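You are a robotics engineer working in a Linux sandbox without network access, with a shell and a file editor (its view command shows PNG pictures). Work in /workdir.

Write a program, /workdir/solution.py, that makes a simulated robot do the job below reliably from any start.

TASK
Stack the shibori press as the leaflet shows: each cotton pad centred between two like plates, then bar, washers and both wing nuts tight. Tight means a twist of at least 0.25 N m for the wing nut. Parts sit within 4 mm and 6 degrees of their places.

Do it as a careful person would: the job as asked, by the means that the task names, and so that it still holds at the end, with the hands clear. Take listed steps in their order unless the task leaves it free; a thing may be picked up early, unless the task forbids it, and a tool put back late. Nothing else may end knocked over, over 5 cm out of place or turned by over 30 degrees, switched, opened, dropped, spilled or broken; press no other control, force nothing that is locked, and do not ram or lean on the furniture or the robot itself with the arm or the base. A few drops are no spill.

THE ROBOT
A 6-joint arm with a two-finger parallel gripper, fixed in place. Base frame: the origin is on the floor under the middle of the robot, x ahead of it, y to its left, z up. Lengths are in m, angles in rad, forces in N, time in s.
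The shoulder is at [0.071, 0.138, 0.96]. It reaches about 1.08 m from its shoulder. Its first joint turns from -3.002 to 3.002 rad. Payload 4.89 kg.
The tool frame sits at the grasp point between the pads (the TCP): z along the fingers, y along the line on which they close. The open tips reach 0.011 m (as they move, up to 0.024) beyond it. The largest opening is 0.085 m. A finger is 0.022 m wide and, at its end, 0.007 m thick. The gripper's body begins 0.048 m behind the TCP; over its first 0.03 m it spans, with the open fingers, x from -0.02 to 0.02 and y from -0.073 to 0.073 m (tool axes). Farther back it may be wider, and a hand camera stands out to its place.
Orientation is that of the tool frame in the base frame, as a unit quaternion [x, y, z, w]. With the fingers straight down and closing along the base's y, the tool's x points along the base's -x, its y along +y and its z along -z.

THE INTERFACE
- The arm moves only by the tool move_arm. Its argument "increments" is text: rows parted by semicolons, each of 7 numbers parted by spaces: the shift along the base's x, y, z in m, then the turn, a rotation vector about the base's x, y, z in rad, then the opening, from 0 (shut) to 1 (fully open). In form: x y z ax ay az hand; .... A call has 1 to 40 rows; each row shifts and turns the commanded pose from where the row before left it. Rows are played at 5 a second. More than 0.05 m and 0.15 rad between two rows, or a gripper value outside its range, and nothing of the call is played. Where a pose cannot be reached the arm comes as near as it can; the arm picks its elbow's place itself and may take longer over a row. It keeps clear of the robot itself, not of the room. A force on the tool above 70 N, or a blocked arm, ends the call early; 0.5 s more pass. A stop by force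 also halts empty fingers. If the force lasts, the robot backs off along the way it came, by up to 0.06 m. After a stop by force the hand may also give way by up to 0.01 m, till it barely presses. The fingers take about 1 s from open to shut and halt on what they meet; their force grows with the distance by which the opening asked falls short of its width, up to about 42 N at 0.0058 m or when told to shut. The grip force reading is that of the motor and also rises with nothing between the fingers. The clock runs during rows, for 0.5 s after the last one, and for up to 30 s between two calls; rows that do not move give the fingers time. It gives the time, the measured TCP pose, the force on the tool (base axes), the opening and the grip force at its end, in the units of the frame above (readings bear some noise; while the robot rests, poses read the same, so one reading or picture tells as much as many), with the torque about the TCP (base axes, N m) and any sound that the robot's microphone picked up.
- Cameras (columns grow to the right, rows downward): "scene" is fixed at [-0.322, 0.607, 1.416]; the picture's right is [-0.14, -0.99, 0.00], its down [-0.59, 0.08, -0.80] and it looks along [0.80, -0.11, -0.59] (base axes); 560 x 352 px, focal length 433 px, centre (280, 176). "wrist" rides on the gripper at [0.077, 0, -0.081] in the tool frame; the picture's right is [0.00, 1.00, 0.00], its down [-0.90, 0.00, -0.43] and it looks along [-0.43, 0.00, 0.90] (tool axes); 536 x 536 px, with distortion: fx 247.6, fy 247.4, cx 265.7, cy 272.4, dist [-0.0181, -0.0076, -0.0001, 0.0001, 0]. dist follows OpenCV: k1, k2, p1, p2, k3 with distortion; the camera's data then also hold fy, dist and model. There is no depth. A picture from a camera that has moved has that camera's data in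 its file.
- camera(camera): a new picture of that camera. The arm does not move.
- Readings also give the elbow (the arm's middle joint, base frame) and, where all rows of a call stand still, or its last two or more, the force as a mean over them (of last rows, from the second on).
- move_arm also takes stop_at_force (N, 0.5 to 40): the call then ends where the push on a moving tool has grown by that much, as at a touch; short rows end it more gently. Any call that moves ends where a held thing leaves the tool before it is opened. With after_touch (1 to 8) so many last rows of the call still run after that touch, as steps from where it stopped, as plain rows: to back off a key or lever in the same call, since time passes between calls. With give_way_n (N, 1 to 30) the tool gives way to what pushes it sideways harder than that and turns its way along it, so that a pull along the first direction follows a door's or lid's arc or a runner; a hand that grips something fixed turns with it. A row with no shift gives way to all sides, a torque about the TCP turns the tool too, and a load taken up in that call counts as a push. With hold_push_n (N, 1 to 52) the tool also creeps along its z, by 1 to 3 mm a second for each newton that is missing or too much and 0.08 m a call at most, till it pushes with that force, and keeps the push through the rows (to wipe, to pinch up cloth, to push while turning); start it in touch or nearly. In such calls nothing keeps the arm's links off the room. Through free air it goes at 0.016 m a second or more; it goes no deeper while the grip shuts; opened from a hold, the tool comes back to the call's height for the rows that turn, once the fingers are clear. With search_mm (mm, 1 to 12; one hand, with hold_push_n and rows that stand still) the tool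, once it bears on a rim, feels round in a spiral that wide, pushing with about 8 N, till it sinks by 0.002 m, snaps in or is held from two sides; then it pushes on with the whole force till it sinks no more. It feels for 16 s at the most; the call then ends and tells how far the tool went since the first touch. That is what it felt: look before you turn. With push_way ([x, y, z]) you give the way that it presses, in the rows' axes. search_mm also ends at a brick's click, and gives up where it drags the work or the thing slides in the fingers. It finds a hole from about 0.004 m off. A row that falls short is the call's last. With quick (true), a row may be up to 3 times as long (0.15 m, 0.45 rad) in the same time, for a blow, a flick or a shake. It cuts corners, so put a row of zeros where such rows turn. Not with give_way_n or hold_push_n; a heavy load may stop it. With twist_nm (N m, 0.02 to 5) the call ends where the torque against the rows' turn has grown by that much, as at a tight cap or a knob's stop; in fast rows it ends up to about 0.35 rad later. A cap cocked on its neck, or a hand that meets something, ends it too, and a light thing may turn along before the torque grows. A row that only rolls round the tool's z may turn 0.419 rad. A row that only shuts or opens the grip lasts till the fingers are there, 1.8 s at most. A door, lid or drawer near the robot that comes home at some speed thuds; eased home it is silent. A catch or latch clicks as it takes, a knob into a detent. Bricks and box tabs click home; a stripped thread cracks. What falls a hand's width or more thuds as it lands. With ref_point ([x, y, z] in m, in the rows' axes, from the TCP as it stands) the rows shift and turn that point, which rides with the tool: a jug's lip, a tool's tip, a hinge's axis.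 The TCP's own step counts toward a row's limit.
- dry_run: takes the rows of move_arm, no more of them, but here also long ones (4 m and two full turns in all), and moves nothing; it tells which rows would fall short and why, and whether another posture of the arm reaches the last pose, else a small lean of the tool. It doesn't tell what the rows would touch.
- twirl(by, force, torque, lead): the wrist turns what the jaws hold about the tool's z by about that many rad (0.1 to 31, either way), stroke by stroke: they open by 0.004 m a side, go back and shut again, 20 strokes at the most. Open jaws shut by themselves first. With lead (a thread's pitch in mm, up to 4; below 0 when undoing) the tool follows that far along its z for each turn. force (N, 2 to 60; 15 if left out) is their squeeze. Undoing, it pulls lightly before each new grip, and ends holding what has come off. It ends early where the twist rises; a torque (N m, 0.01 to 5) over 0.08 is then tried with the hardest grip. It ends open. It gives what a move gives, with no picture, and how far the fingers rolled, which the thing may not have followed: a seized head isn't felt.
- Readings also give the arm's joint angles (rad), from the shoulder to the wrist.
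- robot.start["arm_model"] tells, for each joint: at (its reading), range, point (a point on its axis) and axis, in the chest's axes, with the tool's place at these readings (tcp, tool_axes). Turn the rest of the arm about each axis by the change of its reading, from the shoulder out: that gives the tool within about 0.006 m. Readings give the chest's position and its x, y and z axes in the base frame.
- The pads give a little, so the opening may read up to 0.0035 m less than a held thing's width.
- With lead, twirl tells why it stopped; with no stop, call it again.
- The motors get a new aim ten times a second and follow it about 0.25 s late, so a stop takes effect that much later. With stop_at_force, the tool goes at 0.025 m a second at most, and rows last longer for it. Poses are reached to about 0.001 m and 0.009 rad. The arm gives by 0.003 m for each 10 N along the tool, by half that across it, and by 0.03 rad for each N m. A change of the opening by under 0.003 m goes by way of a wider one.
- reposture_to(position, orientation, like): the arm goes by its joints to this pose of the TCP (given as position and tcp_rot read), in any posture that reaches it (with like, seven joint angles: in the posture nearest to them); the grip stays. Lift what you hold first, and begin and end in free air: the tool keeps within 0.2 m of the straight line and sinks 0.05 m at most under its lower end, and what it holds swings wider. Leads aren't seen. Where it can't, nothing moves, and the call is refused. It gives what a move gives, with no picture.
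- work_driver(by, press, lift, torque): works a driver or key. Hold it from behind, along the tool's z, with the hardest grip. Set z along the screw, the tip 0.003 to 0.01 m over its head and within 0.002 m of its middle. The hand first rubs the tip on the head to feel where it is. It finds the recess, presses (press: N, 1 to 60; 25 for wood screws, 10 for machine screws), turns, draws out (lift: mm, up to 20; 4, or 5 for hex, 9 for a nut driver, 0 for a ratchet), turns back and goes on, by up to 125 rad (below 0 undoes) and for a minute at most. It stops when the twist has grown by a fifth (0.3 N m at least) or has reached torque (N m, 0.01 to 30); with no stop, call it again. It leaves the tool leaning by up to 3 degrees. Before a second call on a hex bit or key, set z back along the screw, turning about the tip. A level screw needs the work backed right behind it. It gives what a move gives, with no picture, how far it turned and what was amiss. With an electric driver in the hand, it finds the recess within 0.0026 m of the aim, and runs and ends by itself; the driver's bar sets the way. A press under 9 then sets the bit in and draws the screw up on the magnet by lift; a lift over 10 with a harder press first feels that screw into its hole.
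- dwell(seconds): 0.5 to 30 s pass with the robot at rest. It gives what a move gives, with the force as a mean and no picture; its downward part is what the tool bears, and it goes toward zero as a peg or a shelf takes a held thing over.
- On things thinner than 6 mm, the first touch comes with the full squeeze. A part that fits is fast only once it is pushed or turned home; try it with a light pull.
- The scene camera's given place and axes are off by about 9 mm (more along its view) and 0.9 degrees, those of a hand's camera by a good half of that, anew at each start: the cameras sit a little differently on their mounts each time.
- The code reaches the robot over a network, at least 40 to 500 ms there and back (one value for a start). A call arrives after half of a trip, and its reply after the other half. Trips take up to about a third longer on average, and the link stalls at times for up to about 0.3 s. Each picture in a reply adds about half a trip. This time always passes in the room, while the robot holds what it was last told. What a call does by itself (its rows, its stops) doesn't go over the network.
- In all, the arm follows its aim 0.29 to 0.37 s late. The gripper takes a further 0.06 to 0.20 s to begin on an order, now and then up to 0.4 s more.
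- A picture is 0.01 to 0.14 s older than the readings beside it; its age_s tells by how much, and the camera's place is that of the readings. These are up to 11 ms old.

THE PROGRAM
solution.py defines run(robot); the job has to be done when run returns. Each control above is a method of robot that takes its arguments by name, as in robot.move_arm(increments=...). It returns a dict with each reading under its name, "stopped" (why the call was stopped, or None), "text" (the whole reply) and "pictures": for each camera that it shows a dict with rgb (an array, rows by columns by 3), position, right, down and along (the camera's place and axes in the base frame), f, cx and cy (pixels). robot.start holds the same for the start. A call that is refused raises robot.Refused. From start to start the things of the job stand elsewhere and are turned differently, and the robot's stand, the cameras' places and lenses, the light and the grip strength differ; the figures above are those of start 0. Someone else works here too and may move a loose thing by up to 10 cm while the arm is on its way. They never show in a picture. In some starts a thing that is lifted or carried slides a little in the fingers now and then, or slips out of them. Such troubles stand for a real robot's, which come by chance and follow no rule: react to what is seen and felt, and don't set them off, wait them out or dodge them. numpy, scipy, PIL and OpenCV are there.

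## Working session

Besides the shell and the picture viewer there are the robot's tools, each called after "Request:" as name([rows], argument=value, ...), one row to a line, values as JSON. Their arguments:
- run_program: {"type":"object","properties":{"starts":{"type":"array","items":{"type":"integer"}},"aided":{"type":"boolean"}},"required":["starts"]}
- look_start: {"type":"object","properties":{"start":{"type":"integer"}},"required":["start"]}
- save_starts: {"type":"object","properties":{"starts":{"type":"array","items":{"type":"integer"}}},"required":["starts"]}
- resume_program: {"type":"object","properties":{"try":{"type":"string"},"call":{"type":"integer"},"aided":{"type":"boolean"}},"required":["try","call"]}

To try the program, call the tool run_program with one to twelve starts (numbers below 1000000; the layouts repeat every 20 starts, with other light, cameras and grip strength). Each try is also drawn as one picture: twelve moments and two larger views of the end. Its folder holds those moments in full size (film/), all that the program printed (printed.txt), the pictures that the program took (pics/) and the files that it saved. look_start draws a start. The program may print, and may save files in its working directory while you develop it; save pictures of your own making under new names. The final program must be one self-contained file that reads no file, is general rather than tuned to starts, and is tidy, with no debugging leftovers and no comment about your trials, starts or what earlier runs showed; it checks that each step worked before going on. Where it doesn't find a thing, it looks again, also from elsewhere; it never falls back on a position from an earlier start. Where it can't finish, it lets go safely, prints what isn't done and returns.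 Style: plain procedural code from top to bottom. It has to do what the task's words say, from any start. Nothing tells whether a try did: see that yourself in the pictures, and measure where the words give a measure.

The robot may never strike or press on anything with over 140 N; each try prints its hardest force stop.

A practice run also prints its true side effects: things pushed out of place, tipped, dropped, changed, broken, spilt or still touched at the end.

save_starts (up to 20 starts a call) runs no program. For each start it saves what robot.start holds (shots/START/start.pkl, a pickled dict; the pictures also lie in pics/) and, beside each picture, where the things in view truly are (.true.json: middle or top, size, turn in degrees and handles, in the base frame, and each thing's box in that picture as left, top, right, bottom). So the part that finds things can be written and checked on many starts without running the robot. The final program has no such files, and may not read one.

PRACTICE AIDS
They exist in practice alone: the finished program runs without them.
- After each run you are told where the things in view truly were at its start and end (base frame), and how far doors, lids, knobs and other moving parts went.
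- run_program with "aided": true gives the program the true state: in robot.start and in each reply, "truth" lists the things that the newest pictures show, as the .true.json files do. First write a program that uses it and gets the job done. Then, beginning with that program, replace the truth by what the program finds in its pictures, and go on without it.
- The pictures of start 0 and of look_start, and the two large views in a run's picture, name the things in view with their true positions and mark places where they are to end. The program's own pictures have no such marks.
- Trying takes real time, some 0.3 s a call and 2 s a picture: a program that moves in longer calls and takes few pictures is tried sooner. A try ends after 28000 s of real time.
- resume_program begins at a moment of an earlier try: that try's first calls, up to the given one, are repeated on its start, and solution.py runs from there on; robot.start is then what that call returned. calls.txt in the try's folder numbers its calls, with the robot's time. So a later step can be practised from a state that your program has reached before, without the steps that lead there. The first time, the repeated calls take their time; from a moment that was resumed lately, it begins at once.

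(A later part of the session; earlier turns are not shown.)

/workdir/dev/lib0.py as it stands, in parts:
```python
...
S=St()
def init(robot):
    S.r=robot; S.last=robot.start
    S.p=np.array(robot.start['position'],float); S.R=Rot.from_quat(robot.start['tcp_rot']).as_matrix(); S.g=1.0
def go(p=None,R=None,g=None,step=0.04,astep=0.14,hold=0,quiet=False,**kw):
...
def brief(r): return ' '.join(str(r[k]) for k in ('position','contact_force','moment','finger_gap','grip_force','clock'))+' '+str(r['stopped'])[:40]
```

View /workdir/dev/a.png

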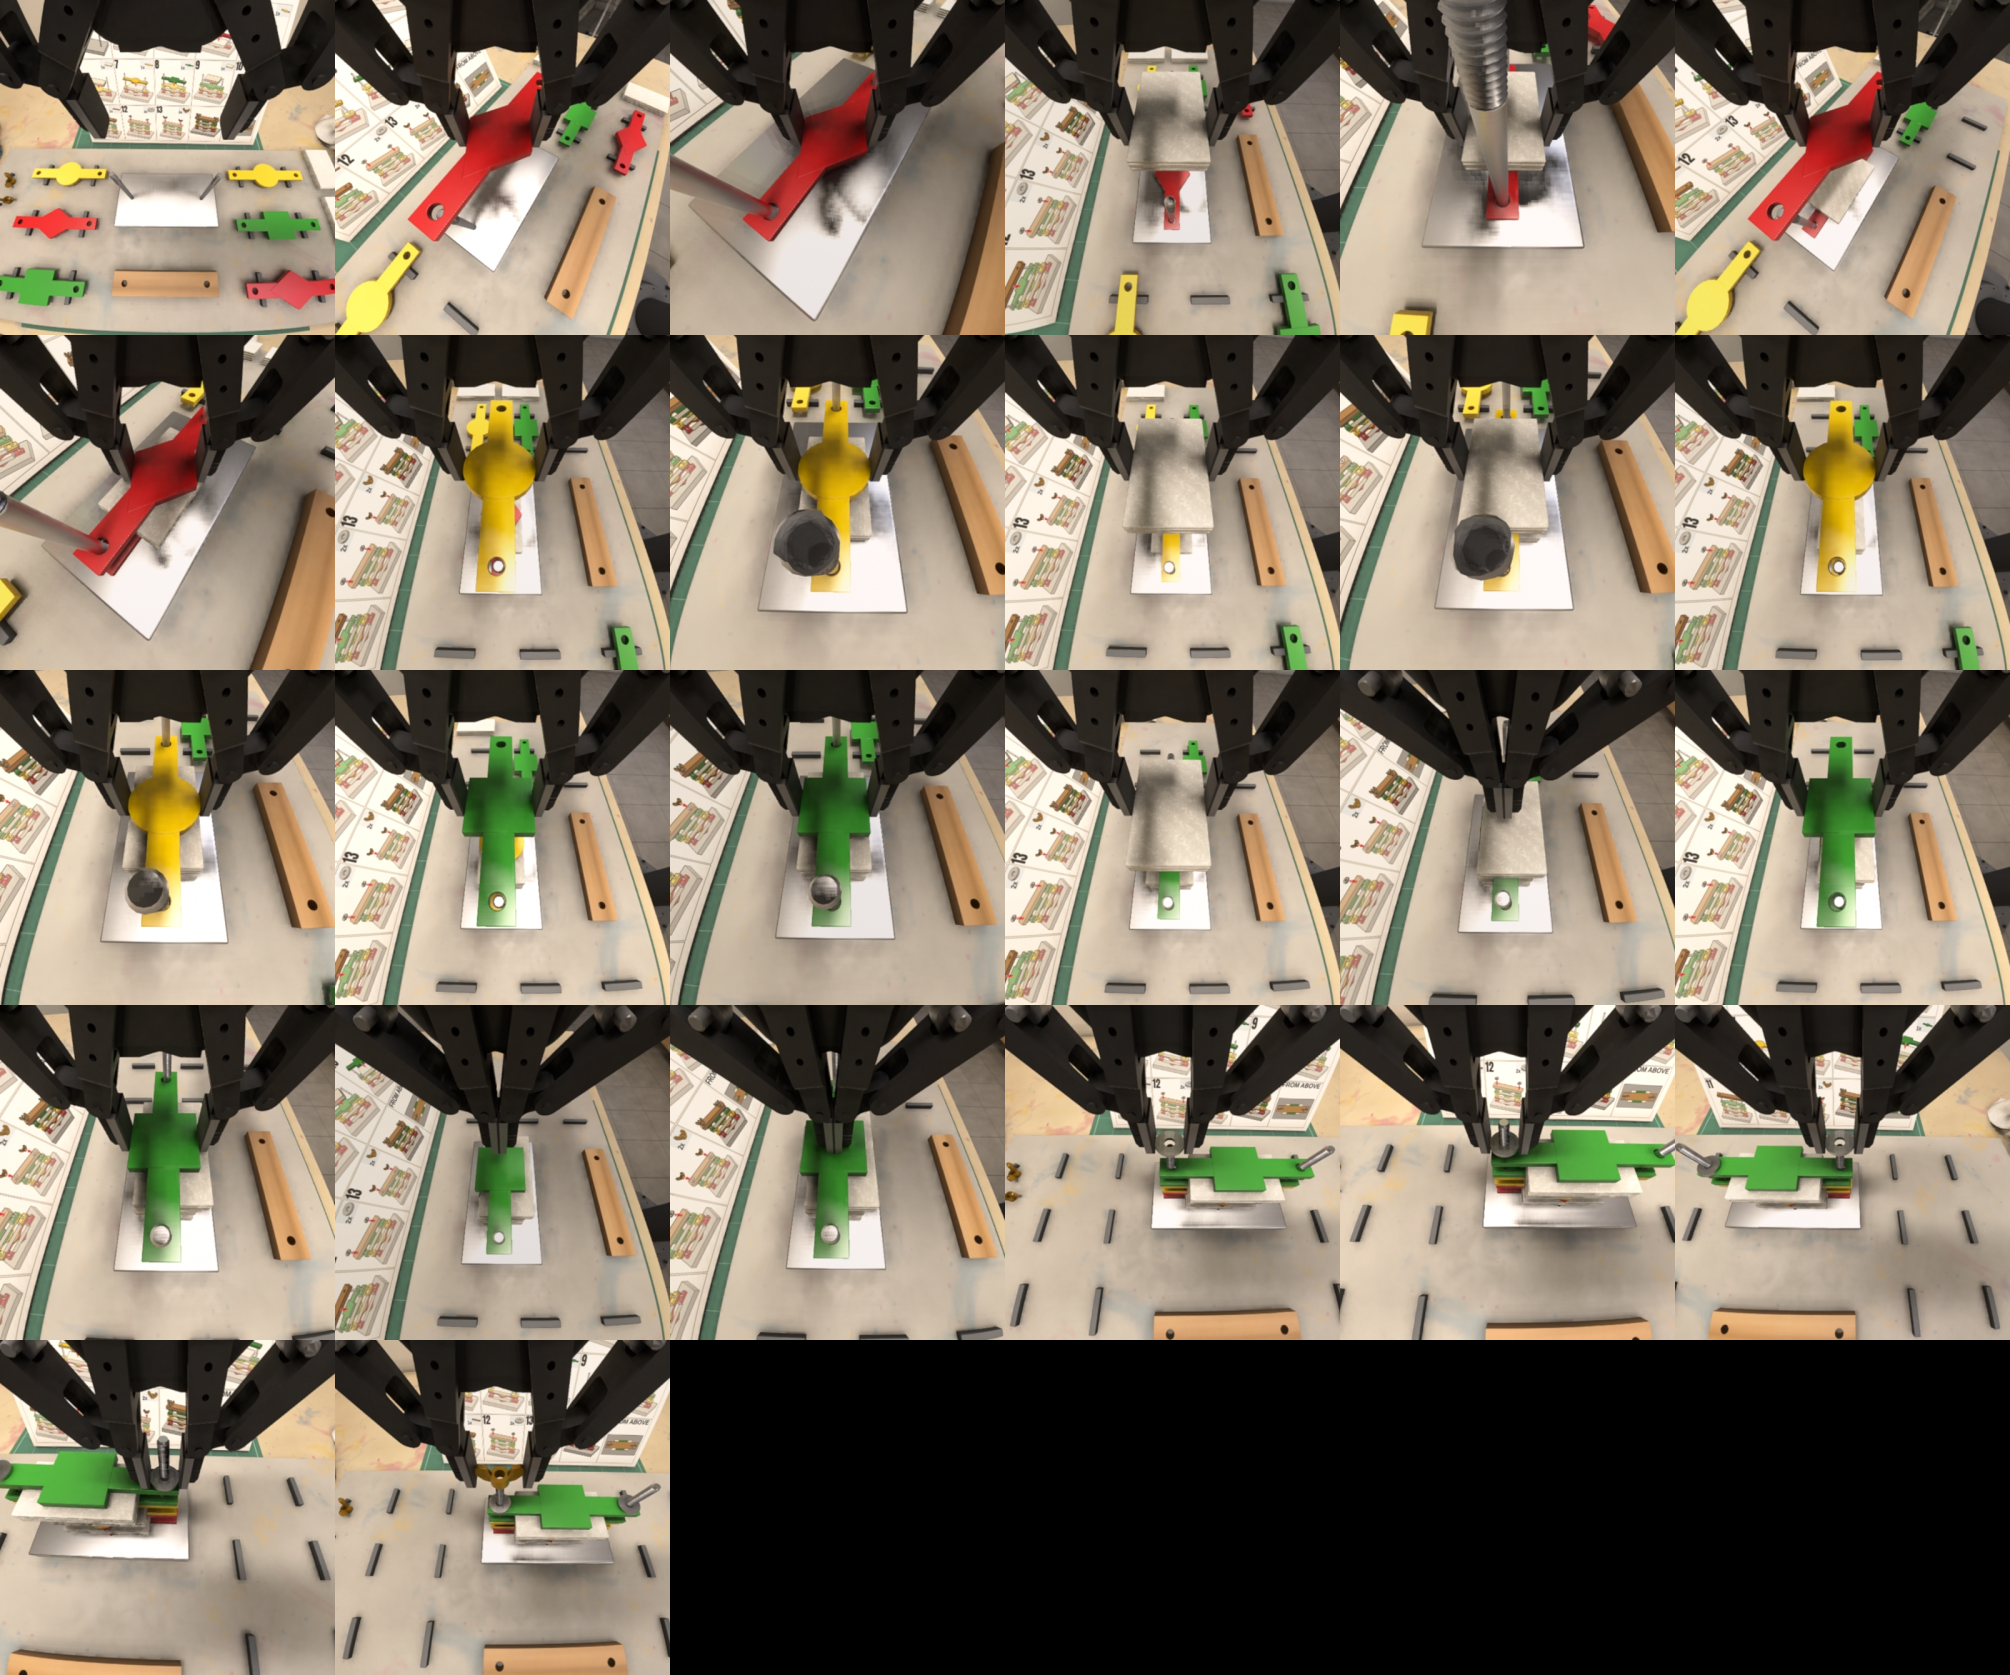

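```bash
cd /workdir; cat dev/lib0.py > solution.py; cat >> solution.py <<'E'
def run(robot):
    print(robot.start.keys())
    r=robot.dwell(seconds=0.5); robot.start.update({k:r[k] for k in ('position','tcp_rot')})
    init(robot); S.g=0.0
    out=[]
    def snap(tag,cam='wrist'):
        r=robot.camera(camera=cam); out.append((tag,r['pictures'][cam],S.last['position'],S.last['tcp_rot'],r['truth']))
        print([t for t in r['truth'] if 'nut' in t['name']][:1])
        pickle.dump(out,open('closeups.pkl','wb'))
    snap('a')
    r=go(S.p-[0,0,0.012],step=0.001,stop_at_force=3,quiet=True); print('enter',brief(r)); snap('b')
    r=go(hold=5,hold_push_n=4,quiet=True); print('push',brief(r)); snap('b')
    for k in range(8):
        r=robot.twirl(by=31 if k else 6.28,force=20,torque=0.35,lead=1.25); print(r['text']); snap('c')
        if r['stopped']: break
    print({k:v for k,v in r.items() if k not in('text','truth')})
E
```

```text
(no output)
```

Request:
resume_program(try="008_start3", call=367, aided=true)

```text
start 3: the program ran to its end; ended at 778 s after 12 calls; force stops 0; side effects: none; picture: runs/009_start3/film.png
truly, at the start (base frame, m): press base middle [0.55, 0.571, 0.824], turned -45.0 degrees; red diamond plate middle [0.359, 0.691, 0.762], turned -45.0 degrees; pleated cotton pad middle [0.696, 0.197, 0.756], turned -135.0 degrees; red diamond plate middle [0.596, 0.306, 0.762], turned -45.0 degrees; yellow round plate middle [0.433, 0.765, 0.762], turned -45.0 degrees; pleated cotton pad middle [0.78, 0.28, 0.756], turned -135.0 degrees; yellow round plate middle [0.744, 0.454, 0.762], turned -45.0 degrees; green square plate middle [0.285, 0.617, 0.762], turned -45.0 degrees; pleated cotton pad middle [0.863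, 0.364, 0.756], turned -135.0 degrees; green square plate middle [0.67, 0.38, 0.762], turned -45.0 degrees; clamp bar middle [0.447, 0.468, 0.756], turned -45.0 degrees; steel washer middle [0.179, 0.716, 0.759], turned 135.0 degrees; steel washer middle [0.228, 0.765, 0.759], turned 135.0 degrees; wing nut middle [0.301, 0.812, 0.759], turned -42.0 degrees; wing nut middle [0.322, 0.851, 0.759], turned 72.0 degrees
truly, at the end (base frame, m): press base middle [0.55, 0.571, 0.824], turned -45.0 degrees; red diamond plate middle [0.551, 0.571, 0.775], turned -45.0 degrees; pleated cotton pad middle [0.55, 0.571, 0.786], turned 135.0 degrees; red diamond plate middle [0.551, 0.571, 0.797], turned -45.0 degrees; yellow round plate middle [0.55, 0.572, 0.805], turned -45.0 degrees; pleated cotton pad middle [0.55, 0.571, 0.815], turned 135.0 degrees; yellow round plate middle [0.549, 0.571, 0.826], turned -45.0 degrees; green square plate middle [0.548, 0.571, 0.834], turned -45.0 degrees; pleated cotton pad middle [0.543, 0.569, 0.845], turned 135.0 degrees; green square plate middle [0.549, 0.571, 0.856], turned -46.0 degrees; clamp bar middle [0.427, 0.448, 0.756], turned -45.0 degrees; steel washer middle [0.5, 0.621, 0.861], turned 135.0 degrees; steel washer middle [0.599, 0.521, 0.862], turned 139.0 degrees; wing nut middle [0.5, 0.621, 0.888], turned -21.0 degrees; wing nut middle [0.322, 0.851, 0.759], turned 72.0 degrees; press board middle [0.52, 0.541, 0.751], turned -45.0 degrees
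me': 'wing nut', 'centre': [0.5, 0.621, 0.895], 'size': [0.039, 0.016, 0.02], 'yaw': -45.0, 'tilt': 0, 'foot_top_z': [0.885, 0.905]}]
clock: 625.1
position: [0.5004, 0.6205, 0.9106]
tcp_rot: [-0.384, 0.923, 0.0, -0.003]
contact_force: [-0.1, 0.2, -0.1]
mean force: [0.16, 0.13, -0.07]
moment: [0.0, -0.01, 0.03]
finger_gap: 0.0573
grip_force: 0.1
joint angles: [0.775, 0.717, 0.0, 1.183, 1.894, 1.569, -0.012]
elbow: [0.2544, 0.1991, 1.2793]
chest position: [0.0001, -0.0, 0.9601]
chest axes: [[1.0, 0.0, 0.0], [0.0, 1.0, 0.0], [0.0, 0.0, 1.0]]
fingers rolled: 6.283
strokes: 4
[{'name': 'wing nut', 'centre': [0.5, 0.621, 0.894], 'size': [0.039, 0.016, 0.02], 'yaw': -44.0, 'tilt': 0, 'foot_top_z': [0.884, 0.904]}]
clock: 692.6
position: [0.5003, 0.62, 0.9076]
tcp_rot: [0.792, 0.611, 0.0, -0.002]
contact_force: [0.2, -0.3, -0.3]
mean force: [0.12, -0.14, -0.24]
moment: [-0.02, 0.0, -0.03]
finger_gap: 0.0573
grip_force: 0.1
joint angles: [0.775, 0.716, 0.0, 1.196, 1.911, 1.566, 2.602]
elbow: [0.2501, 0.2021, 1.2775]
chest position: [0.0001, -0.0, 0.9601]
chest axes: [[1.0, 0.0, 0.0], [0.0, 1.0, 0.0], [0.0, 0.0, 1.0]]
fingers rolled: 18.326
strokes: 7
[{'name': 'wing nut', 'centre': [0.5, 0.621, 0.89], 'size': [0.039, 0.016, 0.02], 'yaw': -14.0, 'tilt': 0, 'foot_top_z': [0.88, 0.901]}]
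clock: 777.1
position: [0.5003, 0.6205, 0.9065]
tcp_rot: [-0.024, 1.0, 0.001, 0.002]
contact_force: [0.6, 0.2, 0.0]
mean force: [-0.08, -0.04, -0.08]
moment: [0.0, -0.01, 0.01]
finger_gap: 0.057
grip_force: 0.1
joint angles: [0.777, 0.716, 0.0, 1.199, 1.92, 1.571, 0.73]
elbow: [0.255, 0.2033, 1.2813]
chest position: [0.0001, -0.0, 0.9601]
chest axes: [[1.0, 0.0, 0.0], [0.0, 1.0, 0.0], [0.0, 0.0, 1.0]]
fingers rolled: 13.247
strokes: 8
stopped: the twist at the wrist rose to the torque asked for
[{'name': 'wing nut', 'centre': [0.5, 0.621, 0.888], 'size': [0.039, 0.016, 0.02], 'yaw': -21.0, 'tilt': 0, 'foot_top_z': [0.878, 0.898]}]
{'stopped': 'the twist at the wrist rose to the torque asked for', 'clock': 777.1, 'position': [0.5003, 0.6205, 0.9065], 'tcp_rot': [-0.024, 1.0, 0.001, 0.002], 'contact_force': [0.6, 0.2, 0.0], 'mean force': [-0.08, -0.04, -0.08], 'moment': [0.0, -0.01, 0.01], 'finger_gap': 0.057, 'grip_force': 0.1, 'joint angles': [0.777, 0.716, 0.0, 1.199, 1.92, 1.571, 0.73], 'elbow': [0.255, 0.2033, 1.2813], 'chest position': [0.0001, -0.0, 0.9601], 'chest axes': [[1.0, 0.0, 0.0], [0.0, 1.0, 0.0], [0.0, 0.0, 1.0]], 'fingers rolled': 13.247, 'strokes': 8, 'pictures': {}}
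```

```bash
cd /workdir; head -8 runs/009_start3/printed.txt|cut -c1-400; python3 -c "
import cv2,numpy as np,pickle
o=pickle.load(open('runs/009_start3/closeups.pkl','rb'))
print(len(o))
ims=[cv2.resize(x[1]['rgb'][::-1,::-1,::-1][130:330,168:368],None,fx=3,fy=3,interpolation=cv2.INTER_CUBIC) for x in o]; ims+=[ims[0]*0]*6
cv2.imwrite('dev/a.png',np.vstack([np.hstack(ims[i*3:i*3+3]) for i in range(2)]))
"
```

```text
dict_keys(['stopped', 'text', 'clock', 'position', 'tcp_rot', 'contact_force', 'moment', 'finger_gap', 'grip_force', 'joint angles', 'elbow', 'chest position', 'chest axes', 'taken', 'truth', 'pictures', 'arm_model'])
[{'name': 'wing nut', 'centre': [0.501, 0.621, 0.912], 'size': [0.039, 0.016, 0.02], 'yaw': -45.0, 'tilt': 1, 'foot_top_z': [0.902, 0.923]}]
enter [0.5004, 0.6212, 0.9188] [1.0, 0.1, -0.8] [0.0, 0.02, 0.01] 0.0383 29.6 592.6 None
[{'name': 'wing nut', 'centre': [0.5, 0.621, 0.902], 'size': [0.039, 0.016, 0.02], 'yaw': -45.0, 'tilt': 1, 'foot_top_z': [0.891, 0.912]}]
push [0.5003, 0.6204, 0.9124] [-1.7, -4.1, 5.1] [-0.01, 0.03, -0.01] 0.0383 29.5 595.0 None
[{'name': 'wing nut', 'centre': [0.5, 0.621, 0.895], 'size': [0.039, 0.016, 0.02], 'yaw': -45.0, 'tilt': 0, 'foot_top_z': [0.885, 0.905]}]
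clock: 625.1
position: [0.5004, 0.6205, 0.9106]
6
```

View /workdir/dev/a.png

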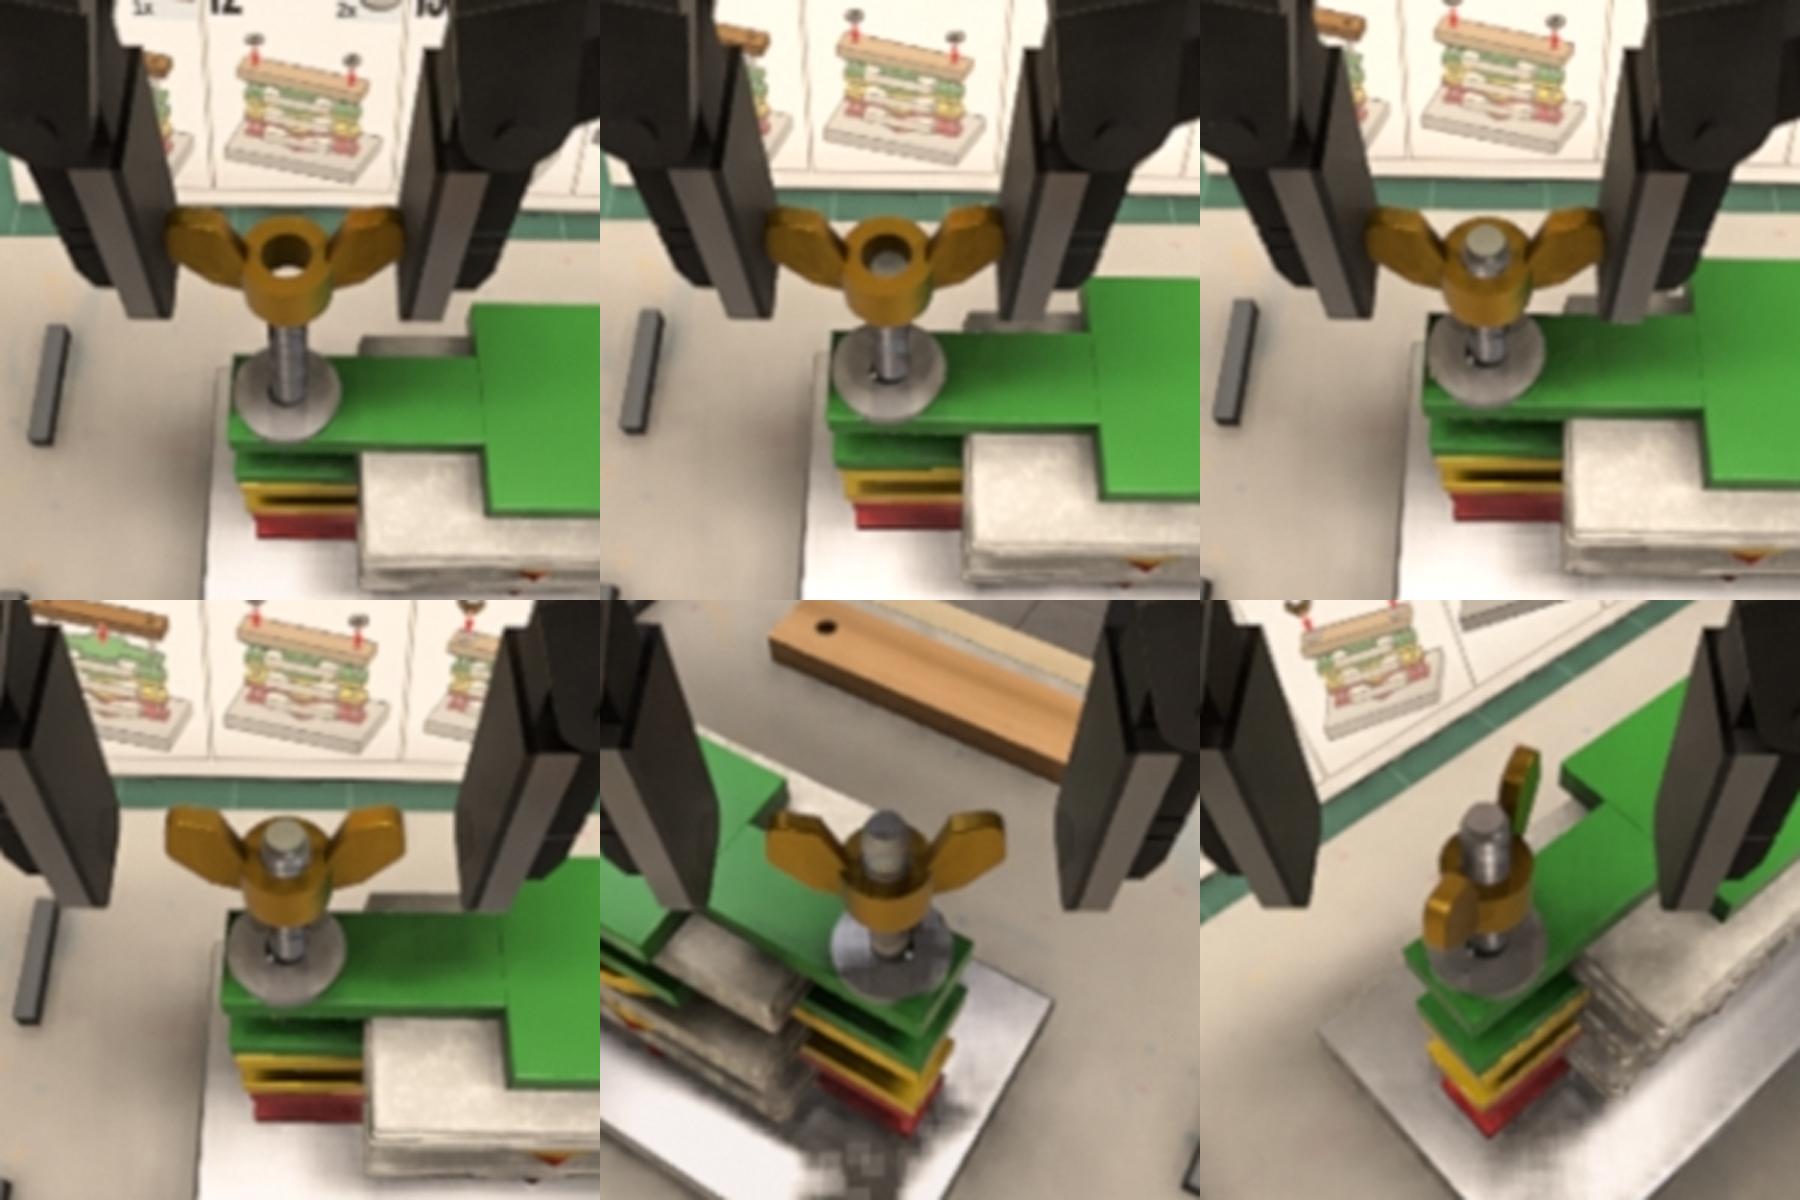

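```bash
cd /workdir; tail -14 runs/009_start3/calls.txt; cat dev/lib0.py > solution.py; cat >> solution.py <<'E'
def roll(a,dz,g,n=None,hold=0,**kw):
    n=n or int(np.ceil(abs(a)/0.4))
    rows=[[0,0,dz/n,0,0,-a/n,g]]*n+[[0]*6+[g]]*hold
    r=S.r.move_arm(increments='; '.join(' '.join('%.6f'%v for v in row) for row in rows),**kw); S.last=r
    print('roll %.2f'%a,brief(r),r['joint angles'][-1],r.get('mean force'),r.get('sound'))
    return r
def run(robot):
    r=robot.dwell(seconds=0.5); robot.start.update({k:r[k] for k in ('position','tcp_rot')})
    init(robot); S.g=0.0
    def nut():
        r=robot.camera(camera='wrist'); print([t for t in r['truth'] if 'nut' in t['name']][:1])
    r=go(S.p-[0,0,0.022],step=0.001,stop_at_force=3,quiet=True); print('enter',brief(r))
    a=np.pi
    for k in range(16):
        r=roll(a,-0.00125*a/2/np.pi,0.0,twist_nm=0.1)
        if r['stopped']: print(r['text']); break
        roll(0,0,0.58,n=1); roll(-a,0,0.58); roll(0,0,0.0,n=1)
        if k%4==0: nut()
    nut()
    for k in range(14):
        r=roll(0.08,0,0.0,n=2,hold=2)
        if abs(r['moment'][2])>0.9 or r['finger_gap']<0.03: break
    nut()
    roll(0,0,0.58,n=1); nut()
E
```

```text
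366 587.3 s move_arm
367 587.5 s camera
368 588.9 s dwell
369 589.1 s camera
370 592.6 s move_arm
371 592.8 s camera
372 595.0 s move_arm
373 595.2 s camera
374 625.1 s twirl
375 625.3 s camera
376 692.6 s twirl
377 692.8 s camera
378 777.1 s twirl
379 777.3 s camera
```

Request:
resume_program(try="008_start3", call=367, aided=true)

```text
start 3: the program ran to its end; ended at 724 s after 72 calls; force stops 0; side effects: none; picture: runs/010_start3/film.png
truly, at the start (base frame, m): press base middle [0.55, 0.571, 0.824], turned -45.0 degrees; red diamond plate middle [0.359, 0.691, 0.762], turned -45.0 degrees; pleated cotton pad middle [0.696, 0.197, 0.756], turned -135.0 degrees; red diamond plate middle [0.596, 0.306, 0.762], turned -45.0 degrees; yellow round plate middle [0.433, 0.765, 0.762], turned -45.0 degrees; pleated cotton pad middle [0.78, 0.28, 0.756], turned -135.0 degrees; yellow round plate middle [0.744, 0.454, 0.762], turned -45.0 degrees; green square plate middle [0.285, 0.617, 0.762], turned -45.0 degrees; pleated cotton pad middle [0.863, 0.364, 0.756], turned -135.0 degrees; green square plate middle [0.67, 0.38, 0.762], turned -45.0 degrees; clamp bar middle [0.447, 0.468, 0.756], turned -45.0 degrees; steel washer middle [0.179, 0.716, 0.759], turned 135.0 degrees; steel washer middle [0.228, 0.765, 0.759], turned 135.0 degrees; wing nut middle [0.301, 0.812, 0.759], turned -42.0 degrees; wing nut middle [0.322, 0.851, 0.759], turned 72.0 degrees
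truly, at the end (base frame, m): press base middle [0.559, 0.562, 0.824], turned -45.0 degrees; red diamond plate middle [0.559, 0.562, 0.775], turned -45.0 degrees; pleated cotton pad middle [0.559, 0.562, 0.786], turned 135.0 degrees; red diamond plate middle [0.56, 0.562, 0.797], turned -45.0 degrees; yellow round plate middle [0.559, 0.563, 0.805], turned -45.0 degrees; pleated cotton pad middle [0.559, 0.563, 0.815], turned 135.0 degrees; yellow round plate middle [0.558, 0.563, 0.826], turned -45.0 degrees; green square plate middle [0.557, 0.563, 0.834], turned -46.0 degrees; pleated cotton pad middle [0.551, 0.56, 0.845], turned 135.0 degrees; green square plate middle [0.558, 0.563, 0.856], turned -46.0 degrees; clamp bar middle [0.436, 0.44, 0.756], turned -45.0 degrees; steel washer middle [0.509, 0.613, 0.861], turned 134.0 degrees; steel washer middle [0.608, 0.512, 0.862], turned 138.0 degrees; wing nut middle [0.509, 0.612, 0.888], turned 139.0 degrees; wing nut middle [0.332, 0.843, 0.759], turned 72.0 degrees; press board middle [0.528, 0.533, 0.751], turned -45.0 degrees
.0001, -0.0, 0.9601]
chest axes: [[1.0, 0.0, 0.0], [0.0, 1.0, 0.0], [0.0, 0.0, 1.0]]
stopped in row 8: the torque grew by the amount asked; the commanded pose is now the measured one
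[{'name': 'wing nut', 'centre': [0.501, 0.62, 0.888], 'size': [0.039, 0.016, 0.02], 'yaw': 156.0, 'tilt': 0, 'foot_top_z': [0.878, 0.898]}]
roll 0.08 [0.5009, 0.6209, 0.9058] [-1.6, -2.9, 0.2] [-0.03, 0.0, 0.22] 0.0385 30.4 699.5 None 2.813 [-1.21, -3.14, 0.41] None
roll 0.08 [0.5009, 0.6209, 0.9057] [-1.1, -0.1, 0.1] [0.04, 0.07, 0.26] 0.0385 30.1 701.1 None 2.892 [0.02, -0.04, -0.03] None
roll 0.08 [0.5009, 0.621, 0.9057] [-0.5, -4.4, 0.6] [0.04, 0.13, 0.32] 0.0385 29.4 702.7 None 2.974 [-0.37, -2.93, 0.17] None
roll 0.08 [0.501, 0.621, 0.9057] [0.5, 0.2, 0.0] [-0.04, 0.01, 0.34] 0.0385 29.1 704.3 None 3.053 [0.09, -0.2, 0.04] None
roll 0.08 [0.501, 0.6209, 0.9057] [-3.5, 1.8, 0.0] [-0.04, 0.06, 0.28] 0.0385 28.9 705.9 None 3.051 [-3.92, 3.3, 0.35] None
roll 0.08 [0.501, 0.6207, 0.9056] [-6.5, 3.4, 0.5] [-0.04, -0.02, 0.34] 0.0385 29.4 707.6 None 3.054 [-6.95, 3.52, 0.15] None
roll 0.08 [0.5012, 0.6205, 0.9054] [-10.9, 7.4, -0.4] [-0.03, -0.01, 0.2] 0.0385 30.0 709.2 None 3.058 [-10.4, 6.82, 0.01] None
roll 0.08 [0.5012, 0.6204, 0.9053] [-11.1, 10.7, 0.6] [0.06, 0.1, 0.17] 0.0385 29.8 710.9 None 3.058 [-11.29, 10.2, -0.04] None
roll 0.08 [0.5039, 0.6177, 0.9052] [-9.3, 7.4, 0.4] [0.15, 0.12, 0.05] 0.0385 30.1 712.5 None 3.054 [-9.45, 8.32, 0.19] None
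roll 0.08 [0.5039, 0.6176, 0.9052] [-9.9, 13.2, -0.2] [0.15, 0.1, 0.12] 0.0385 29.7 714.2 None 3.054 [-9.88, 13.37, -0.28] None
roll 0.08 [0.5073, 0.6139, 0.9052] [-7.5, 8.3, 0.0] [0.08, 0.14, 0.15] 0.0385 29.9 715.8 None 3.056 [-7.95, 8.21, 0.09] None
roll 0.08 [0.5074, 0.6138, 0.9051] [-9.1, 10.9, -0.5] [-0.03, -0.03, 0.17] 0.0385 30.1 717.4 None 3.056 [-9.09, 11.16, 0.16] None
roll 0.08 [0.5097, 0.6114, 0.9048] [-7.9, 7.6, 0.4] [0.08, 0.07, 0.25] 0.0385 30.0 719.0 None 3.056 [-8.59, 8.67, 0.08] None
roll 0.08 [0.5097, 0.6114, 0.9047] [-8.6, 9.9, 0.2] [0.08, 0.08, 0.26] 0.0385 29.9 720.6 None 3.056 [-8.87, 10.28, -0.01] None
[{'name': 'wing nut', 'centre': [0.509, 0.612, 0.888], 'size': [0.039, 0.016, 0.02], 'yaw': 139.0, 'tilt': 0, 'foot_top_z': [0.878, 0.898]}]
roll 0.00 [0.5114, 0.6103, 0.9051] [-0.4, -0.3, 0.6] [-0.03, -0.02, 0.0] 0.0494 0.0 723.4 None 3.054 [-0.11, -0.04, 0.06] None
[{'name': 'wing nut', 'centre': [0.509, 0.612, 0.888], 'size': [0.039, 0.016, 0.02], 'yaw': 139.0, 'tilt': 0, 'foot_top_z': [0.878, 0.898]}]
```

```bash
cd /workdir; cut -c1-220 runs/010_start3/printed.txt
```

```text
enter [0.5005, 0.621, 0.9153] [-0.5, -1.4, 0.1] [0.01, 0.01, 0.04] 0.0383 30.4 592.9 stopped in row 16: the force on the tool
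roll 3.14 [0.5012, 0.62, 0.9146] [-2.3, 1.8, -0.7] [0.03, 0.08, -0.01] 0.0383 30.2 595.3 None 3.056 None None
roll 0.00 [0.5013, 0.62, 0.9147] [-0.6, 0.5, -0.6] [-0.02, -0.01, -0.02] 0.0491 0.1 596.7 None 3.058 [-0.43, 0.13, 0.04] None
roll -3.14 [0.5016, 0.6206, 0.9145] [0.1, 0.2, -0.1] [-0.02, 0.01, -0.01] 0.0491 0.0 599.3 None -0.08 None None
roll 0.00 [0.5011, 0.6213, 0.9146] [-1.7, 2.2, 0.2] [0.05, 0.05, -0.01] 0.0382 29.6 600.7 None -0.079 [-1.11, 1.37, 0.25] None
[{'name': 'wing nut', 'centre': [0.5, 0.62, 0.895], 'size': [0.039, 0.016, 0.02], 'yaw': 139.0, 'tilt': 0, 'foot_top_z': [0.885, 0.905]}]
roll 3.14 [0.5001, 0.6197, 0.9139] [-4.0, -4.5, 0.7] [-0.09, 0.01, 0.05] 0.0382 30.4 603.5 None 3.061 None None
roll 0.00 [0.5, 0.6197, 0.9139] [0.7, 0.0, 0.7] [0.02, 0.01, 0.0] 0.0491 0.0 605.3 None 3.063 [0.0, -0.06, 0.17] None
roll -3.14 [0.5019, 0.6201, 0.9138] [0.3, 0.8, 0.3] [0.01, 0.0, 0.02] 0.0491 0.2 607.7 None -0.084 None None
roll 0.00 [0.501, 0.6211, 0.9143] [-1.9, 3.5, -0.8] [-0.01, -0.01, -0.05] 0.0384 29.2 609.7 None -0.082 [-1.53, 2.26, 0.18] None
roll 3.14 [0.4999, 0.6197, 0.9137] [-6.9, -2.5, 2.1] [-0.06, 0.03, 0.08] 0.0384 29.5 612.1 None 3.065 None None
roll 0.00 [0.4998, 0.6198, 0.9137] [-0.4, -0.5, 0.4] [-0.01, 0.01, 0.04] 0.0492 0.0 613.9 None 3.067 [-0.32, -0.46, 0.2] None
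roll -3.14 [0.5019, 0.62, 0.9133] [0.6, 1.0, 0.4] [-0.01, 0.0, 0.01] 0.0492 0.0 616.3 None -0.084 None None
roll 0.00 [0.5008, 0.621, 0.9137] [-2.2, 3.0, -0.5] [0.01, -0.03, -0.02] 0.0383 29.5 618.3 None -0.08 [-1.49, 2.32, 0.26] None
roll 3.14 [0.4999, 0.6199, 0.9132] [-4.3, -3.2, 3.6] [-0.07, 0.04, 0.03] 0.0383 30.1 620.7 None 3.07 None None
roll 0.00 [0.4999, 0.6199, 0.9132] [-0.4, 0.3, -0.5] [0.02, -0.03, 0.03] 0.0492 0.0 622.5 None 3.072 [0.13, 0.21, -0.02] None
roll -3.14 [0.5017, 0.6206, 0.9122] [0.6, 0.2, 0.3] [0.0, 0.03, -0.01] 0.0492 0.0 624.9 None -0.082 None None
roll 0.00 [0.501, 0.6209, 0.9126] [-2.1, -0.1, 0.2] [-0.02, 0.02, -0.01] 0.0382 29.9 626.4 None -0.08 [-1.62, 0.32, 0.46] None
roll 3.14 [0.5002, 0.62, 0.912] [-5.3, -3.1, 1.0] [-0.04, 0.04, 0.04] 0.0382 29.8 628.8 None 3.063 None None
roll 0.00 [0.5002, 0.62, 0.912] [0.0, -0.4, -0.1] [0.04, 0.02, -0.02] 0.0494 0.1 631.0 None 3.067 [-0.04, -0.21, 0.1] None
roll -3.14 [0.5015, 0.6204, 0.9111] [-0.2, 0.2, 0.6] [0.0, 0.0, 0.03] 0.0494 0.1 633.5 None -0.079 None None
roll 0.00 [0.5009, 0.621, 0.9122] [-3.5, -0.1, 1.5] [-0.02, 0.03, -0.01] 0.0385 29.1 635.7 None -0.077 [-1.85, 0.56, 1.39] None
[{'name': 'wing nut', 'centre': [0.5, 0.62, 0.893], 'size': [0.039, 0.016, 0.02], 'yaw': 138.0, 'tilt': 0, 'foot_top_z': [0.883, 0.903]}]
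roll 3.14 [0.5001, 0.6199, 0.9116] [-3.9, -1.6, 0.9] [-0.05, 0.03, 0.01] 0.0385 29.0 638.5 None 3.061 None None
roll 0.00 [0.5, 0.6199, 0.9116] [0.2, -0.6, 0.2] [-0.02, 0.01, 0.01] 0.049 0.0 640.4 None 3.063 [-0.15, -0.37, -0.07] None
roll -3.14 [0.5019, 0.6201, 0.9102] [-0.2, 0.0, 0.8] [-0.01, 0.01, -0.03] 0.049 0.1 642.8 None -0.082 None None
roll 0.00 [0.5008, 0.6207, 0.9105] [-2.5, 0.7, 0.9] [-0.04, -0.03, 0.01] 0.0383 30.0 644.2 None -0.079 [-1.58, 0.65, 0.28] None
roll 3.14 [0.5005, 0.6202, 0.9097] [-3.7, 1.0, -0.5] [0.02, -0.02, 0.05] 0.0383 30.5 646.7 None 3.065 None None
roll 0.00 [0.5014, 0.6199, 0.9098] [-0.1, -0.3, 0.1] [0.0, 0.01, 0.0] 0.0493 0.0 647.9 None 3.065 [-0.7, 0.47, 0.19] None
roll -3.14 [0.5019, 0.6203, 0.9102] [-0.1, -0.5, 0.0] [0.01, 0.02, -0.02] 0.0493 0.0 650.3 None -0.086 None None
roll 0.00 [0.5012, 0.6209, 0.9106] [-3.1, 0.3, 0.9] [0.02, 0.0, -0.02] 0.0384 30.0 652.5 None -0.082 [-2.3, 0.5, 0.42] None
roll 3.14 [0.5003, 0.6199, 0.91] [-4.0, -3.2, 3.0] [-0.08, -0.01, 0.05] 0.0384 30.0 654.9 None 3.065 None None
roll 0.00 [0.5003, 0.6199, 0.91] [0.7, 0.9, -0.2] [-0.01, -0.02, 0.01] 0.0491 0.1 656.8 None 3.068 [-0.18, -0.07, -0.03] None
roll -3.14 [0.5017, 0.6202, 0.909] [0.4, -0.1, -0.1] [-0.02, -0.05, 0.0] 0.0491 0.1 659.4 None -0.082 None None
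roll 0.00 [0.5011, 0.621, 0.9091] [-1.8, 2.2, 0.7] [0.03, 0.02, -0.01] 0.0386 29.6 661.0 None -0.08 [-1.24, 1.03, 0.6] None
roll 3.14 [0.5002, 0.6198, 0.9085] [-3.4, 0.9, 0.8] [-0.04, -0.02, 0.03] 0.0386 29.7 663.4 None 3.06 None None
roll 0.00 [0.5012, 0.6199, 0.9075] [-0.1, -0.1, -0.4] [-0.02, 0.0, -0.01] 0.0488 0.0 664.6 None 3.06 [-0.65, 0.12, 0.24] None
roll -3.14 [0.5015, 0.6203, 0.9078] [-0.4, -0.5, -1.0] [0.0, 0.0, -0.01] 0.0488 0.0 667.1 None -0.082 None None
roll 0.00 [0.501, 0.6211, 0.9087] [-1.6, 2.0, 1.3] [0.04, 0.06, 0.0] 0.0385 29.6 668.5 None -0.077 [-1.03, 0.68, 0.8] None
[{'name': 'wing nut', 'centre': [0.501, 0.62, 0.89], 'size': [0.039, 0.016, 0.02], 'yaw': 137.0, 'tilt': 0, 'foot_top_z': [0.88, 0.9]}]
roll 3.14 [0.5001, 0.62, 0.9082] [-5.1, -2.9, 2.2] [-0.05, 0.0, 0.07] 0.0385 29.0 671.3 None 3.063 None None
roll 0.00 [0.5001, 0.62, 0.9082] [-2.2, -0.7, 1.2] [0.01, -0.03, -0.02] 0.0492 0.2 673.1 None 3.065 [-0.13, 0.2, -0.16] None
roll -3.14 [0.5015, 0.6204, 0.9075] [0.0, -0.4, 0.5] [-0.02, -0.02, 0.0] 0.0492 0.1 675.5 None -0.084 None None
roll 0.00 [0.501, 0.6209, 0.9079] [-3.2, 0.7, 0.4] [-0.02, -0.06, 0.0] 0.0382 29.7 677.5 None -0.082 [-1.79, 0.88, 0.21] None
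roll 3.14 [0.5003, 0.6201, 0.9072] [-4.6, -2.9, 2.4] [-0.06, 0.01, 0.03] 0.0382 29.7 680.0 None 3.06 None None
roll 0.00 [0.5002, 0.6201, 0.9073] [0.6, 0.4, 0.6] [0.02, 0.0, -0.01] 0.0486 0.2 681.8 None 3.061 [-0.4, 0.06, 0.1] None
roll -3.14 [0.5008, 0.62, 0.9068] [-0.1, 0.3, 0.1] [-0.02, 0.03, -0.02] 0.0486 0.0 684.2 None -0.08 None None
roll 0.00 [0.5005, 0.6203, 0.9072] [-3.0, 1.2, 0.6] [0.01, 0.02, 0.01] 0.0386 29.6 686.2 None -0.077 [-1.71, 0.41, 0.47] None
roll 3.14 [0.5009, 0.6205, 0.9065] [-2.2, 1.3, 1.2] [-0.05, 0.01, 0.05] 0.0386 29.0 688.6 None 3.061 None None
roll 0.00 [0.5009, 0.6205, 0.9065] [-0.7, -0.4, 0.2] [0.0, 0.0, 0.03] 0.05 0.1 690.5 None 3.061 [-0.52, 0.12, -0.05] None
roll -3.14 [0.5007, 0.6197, 0.9061] [-0.1, 0.7, 0.0] [-0.03, 0.0, 0.0] 0.05 0.1 693.0 None -0.079 None None
roll 0.00 [0.5003, 0.6201, 0.9063] [-2.7, 0.4, 0.2] [-0.02, -0.01, -0.02] 0.0385 29.6 695.0 None -0.077 [-2.03, 0.53, 0.44] None
roll 3.14 [0.5008, 0.6209, 0.9058] [-2.1, 0.0, 0.2] [0.02, 0.07, -0.19] 0.0385 29.9 697.5 stopped in row 8: the torque grew by the 2.747 None None
clock: 697.5
position: [0.5008, 0.6209, 0.9058]
tcp_rot: [0.835, 0.551, 0.001, -0.006]
contact_force: [-2.1, 0.0, 0.2]
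moment: [0.02, 0.07, -0.19]
finger_gap: 0.0385
grip_force: 29.9
joint angles: [0.773, 0.717, 0.0, 1.199, 1.92, 1.56, 2.747]
elbow: [0.254, 0.2003, 1.2821]
joints allow a turn about the tool's z of: [0.175, -5.76]
chest position: [0.0001, -0.0, 0.9601]
chest axes: [[1.0, 0.0, 0.0], [0.0, 1.0, 0.0], [0.0, 0.0, 1.0]]
stopped in row 8: the torque grew by the amount asked; the commanded pose is now the measured one
[{'name': 'wing nut', 'centre': [0.501, 0.62, 0.888], 'size': [0.039, 0.016, 0.02], 'yaw': 156.0, 'tilt': 0, 'foot_top_z': [0.878, 0.898]}]
roll 0.08 [0.5009, 0.6209, 0.9058] [-1.6, -2.9, 0.2] [-0.03, 0.0, 0.22] 0.0385 30.4 699.5 None 2.813 [-1.21, -3.14, 0.41] None
roll 0.08 [0.5009, 0.6209, 0.9057] [-1.1, -0.1, 0.1] [0.04, 0.07, 0.26] 0.0385 30.1 701.1 None 2.892 [0.02, -0.04, -0.03] None
roll 0.08 [0.5009, 0.621, 0.9057] [-0.5, -4.4, 0.6] [0.04, 0.13, 0.32] 0.0385 29.4 702.7 None 2.974 [-0.37, -2.93, 0.17] None
roll 0.08 [0.501, 0.621, 0.9057] [0.5, 0.2, 0.0] [-0.04, 0.01, 0.34] 0.0385 29.1 704.3 None 3.053 [0.09, -0.2, 0.04] None
roll 0.08 [0.501, 0.6209, 0.9057] [-3.5, 1.8, 0.0] [-0.04, 0.06, 0.28] 0.0385 28.9 705.9 None 3.051 [-3.92, 3.3, 0.35] None
roll 0.08 [0.501, 0.6207, 0.9056] [-6.5, 3.4, 0.5] [-0.04, -0.02, 0.34] 0.0385 29.4 707.6 None 3.054 [-6.95, 3.52, 0.15] None
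roll 0.08 [0.5012, 0.6205, 0.9054] [-10.9, 7.4, -0.4] [-0.03, -0.01, 0.2] 0.0385 30.0 709.2 None 3.058 [-10.4, 6.82, 0.01] None
roll 0.08 [0.5012, 0.6204, 0.9053] [-11.1, 10.7, 0.6] [0.06, 0.1, 0.17] 0.0385 29.8 710.9 None 3.058 [-11.29, 10.2, -0.04] None
roll 0.08 [0.5039, 0.6177, 0.9052] [-9.3, 7.4, 0.4] [0.15, 0.12, 0.05] 0.0385 30.1 712.5 None 3.054 [-9.45, 8.32, 0.19] None
roll 0.08 [0.5039, 0.6176, 0.9052] [-9.9, 13.2, -0.2] [0.15, 0.1, 0.12] 0.0385 29.7 714.2 None 3.054 [-9.88, 13.37, -0.28] None
roll 0.08 [0.5073, 0.6139, 0.9052] [-7.5, 8.3, 0.0] [0.08, 0.14, 0.15] 0.0385 29.9 715.8 None 3.056 [-7.95, 8.21, 0.09] None
roll 0.08 [0.5074, 0.6138, 0.9051] [-9.1, 10.9, -0.5] [-0.03, -0.03, 0.17] 0.0385 30.1 717.4 None 3.056 [-9.09, 11.16, 0.16] None
roll 0.08 [0.5097, 0.6114, 0.9048] [-7.9, 7.6, 0.4] [0.08, 0.07, 0.25] 0.0385 30.0 719.0 None 3.056 [-8.59, 8.67, 0.08] None
roll 0.08 [0.5097, 0.6114, 0.9047] [-8.6, 9.9, 0.2] [0.08, 0.08, 0.26] 0.0385 29.9 720.6 None 3.056 [-8.87, 10.28, -0.01] None
[{'name': 'wing nut', 'centre': [0.509, 0.612, 0.888], 'size': [0.039, 0.016, 0.02], 'yaw': 139.0, 'tilt': 0, 'foot_top_z': [0.878, 0.898]}]
roll 0.00 [0.5114, 0.6103, 0.9051] [-0.4, -0.3, 0.6] [-0.03, -0.02, 0.0] 0.0494 0.0 723.4 None 3.054 [-0.11, -0.04, 0.06] None
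[{'name': 'wing nut', 'centre': [0.509, 0.612, 0.888], 'size': [0.039, 0.016, 0.02], 'yaw': 139.0, 'tilt': 0, 'foot_top_z': [0.878, 0.898]}]
```

```bash
cd /workdir; cat > dev/motion.py <<'E'
import numpy as np, cv2, pickle
from scipy.spatial.transform import Rotation
np.set_printoptions(suppress=True,linewidth=200)
UP = np.array([0.0, 0.0, 1.0])
DOWN = np.diag([-1.0, 1.0, -1.0])
FULL_GAP = 0.0853
W = {}
def turn(v): return Rotation.from_rotvec(v).as_matrix()
def rotvec(R): return Rotation.from_matrix(R).as_rotvec()
def wrap(a, period=2*np.pi): return (a + period/2) % period - period/2
def heading(a): return np.array([np.cos(a), np.sin(a), 0.0])
def yaw_of(R): return np.arctan2(R[1,0]-R[0,1], R[0,0]+R[1,1])
def hand(yaw, lean=0.0): return turn(yaw*UP) @ turn([0,-lean,0]) @ DOWN
def note(r):
    W['read']=r; W['p']=np.array(r['position']); W['R']=Rotation.from_quat(r['tcp_rot']).as_matrix(); return r
def measure_arm(robot):
    m=robot.start['arm_model']; pt=np.array(m['point']); n=np.array(m['axis'][1]); chest=np.array(robot.start['chest position'])
    W['pivot']=chest+pt[0]
    W['stretch']=sum(np.linalg.norm(np.cross(pt[b]-pt[a],n)) for a,b in ((1,3),(3,4)))-0.004
    z=np.array(m['tool_axes'][2]); d=np.array(m['tcp'])-pt[5]
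    W['side']=(pt[5]-pt[0])@n; W['hand']=d@z; W['knuckle']=np.linalg.norm(np.cross(d,z))
def bearing(p):
    d=p-W['pivot']; return np.arctan2(d[1],d[0])-np.arcsin(min(1,W['side']/np.hypot(d[0],d[1])))
def headroom(p,R):
    d=p-W['hand']*R[:,2]-W['pivot']
    out=np.sqrt(max(d[0]**2+d[1]**2-W['side']**2,0))-W['knuckle']
    return np.sqrt(W['stretch']**2-out**2)-d[2] if out<W['stretch'] else -1.0
def play(rows,**kw):
    for i in range(0,len(rows),40):
        r=note(W['robot'].move_arm(increments='; '.join(' '.join('%.6f'%v for v in row) for row in rows[i:i+40]),**kw))
        if r['stopped']: break
    return r
def leg(p0,R0,p1,R1,step):
    y0,y1=[bearing(p)+wrap(yaw_of(R@DOWN)-bearing(p)) for p,R in((p0,R0),(p1,R1))]
    t0,t1=[rotvec(turn(-y*UP)@R@DOWN) for y,R in((y0,R0),(y1,R1))]
    n=int(max(1,np.ceil(max(np.linalg.norm(p1-p0)/step,np.hypot(y1-y0,np.linalg.norm(t1-t0))/0.135))))
    return [(p0+s*(p1-p0),turn((y0+s*(y1-y0))*UP)@turn(t0+s*(t1-t0))@DOWN) for s in np.arange(1,n+1)/n]
def move(*poses,step=0.04,rest=1,**kw):
    p,R=W['p'],W['R']; rows=[]
    for p1,R1 in poses:
        for q,Q in leg(p,R,np.array(p1,float),R1,step):
            rows.append([*(q-p),*rotvec(Q@R.T),W['gap']/FULL_GAP]); p,R=q,Q
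    return play(rows+[[0]*6+[W['gap']/FULL_GAP]]*rest,**kw)
def within_reach(p,R):
    p=np.array(p,float); inward=(W['pivot']-p)*[1,1,0]; inward/=np.linalg.norm(inward)
    while headroom(p,R)<0: p+=0.004*inward
    return p
def travel(p,R,rest=2,z=0.95):
    p=within_reach(p,R)
    a=within_reach([*W['p'][:2],max(z,W['p'][2])],W['R']); b=within_reach([*p[:2],max(z,p[2])],R)
    return move((a,W['R']),(b,R),(p,R),rest=rest)
def nudge(p,tol=0.0003):
    for k in range(5):
        e=p-W['p']
        if np.hypot(e[0],e[1])<tol: break
        b=bearing(p); rad,tan=heading(b),heading(b+np.pi/2)
        about_rad=(e@tan)/W['hand']; about_tan=-(e@rad)/W['hand']
        play([[e[0],e[1],-about_tan*W['knuckle'],*(about_rad*rad+about_tan*tan),W['gap']/FULL_GAP],[0]*6+[W['gap']/FULL_GAP]])
        print('   nudge',np.round(e*1e3,1),'->',np.round((p-W['p'])*1e3,1),W['read']['joint angles'])
def begin(robot):
    W.clear(); W['robot']=robot; W['gap']=FULL_GAP; note(robot.start); measure_arm(robot)
E
cat dev/motion.py > solution.py; cat >> solution.py <<'E'
def run(robot):
    begin(robot); print({k:W[k] for k in('pivot','stretch','side','hand','knuckle')})
    T={}
    for t in robot.start['truth']: T.setdefault(t['name'],[]).append(t)
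    out=[]
    def snap(tag):
        r=robot.camera(camera='wrist'); out.append(dict(tag=tag,pic=r['pictures']['wrist'],p=W['p'],R=W['R'],gap=W['read']['finger_gap'],truth=r['truth']))
    plates=np.array([t['centre'] for n in T if 'plate' in n for t in T[n]])
    C=plates.mean(0)*[1,1,0]; y=np.pi/4; u=heading(y); v=heading(y+np.pi/2)
    def view(tag,target,height,yaw,lean=0.0,ahead=0.03):
        R=hand(yaw,lean); cam=np.array([target[0],target[1],0.749])+height*UP-(ahead+height*np.tan(lean))*heading(yaw)
        travel(cam-R@[0.077,0,-0.081],R); snap(tag)
    view('over',C,0.42,y)
    view('over',C+0.25*v,0.29,y)
    view('cal',C+0.22*v,0.27,y+1.5); 
    view('cal',C+0.22*v,0.29,y-1.5,0.35)
    view('over',C-0.25*v,0.29,y)
    view('cal',C-0.22*v,0.27,y-1.5);
    view('cal',C-0.22*v,0.29,y+1.5,0.35)
    view('cal',C,0.30,y,-0.3)
    b=T['press base'][0]; by=np.radians(b['yaw']); by=y+wrap(by+np.pi/2-y,np.pi); bc=np.array(b['centre'])
    view('base',bc,0.265,by,0,0.07)
    view('base',bc,0.265,by+1.2,0,0.07)
    view('base',bc,0.265,by-1.2,0,0.07)
    view('base',bc,0.265,by,0,0.0)
    for k in range(2):
        p=W['p']+[0.003,0.002,0]; move((p,W['R'])); nudge(p)
    for n,k,dy,w in [('red diamond plate',0,0.572,0.049),('yellow round plate',0,0,0.056),('green square plate',0,0,0.052),('steel washer',0,0,0.024),('steel washer',1,0,0.024),('wing nut',0,np.pi/2,0.039),('wing nut',1,np.pi/2,0.039),('clamp bar',0,0,0.036),('pleated cotton pad',0,0,0.056),('pleated cotton pad',2,0,0.056)]:
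        if len(T.get(n,[]))<=k: continue
        t=T[n][k]; c=np.array(t['centre']); yy=y+wrap(np.radians(t['yaw'])+dy-y,np.pi)
        if 'washer' in n: yy=y
        W['gap']=FULL_GAP
        travel([*(c+0.02*heading(yy))[:2],0.825],hand(yy)); snap(n)
    pickle.dump(dict(views=out,truth=robot.start['truth'],scene=robot.start['pictures']['scene']),open('set.pkl','wb'))
E
```

```text
(no output)
```

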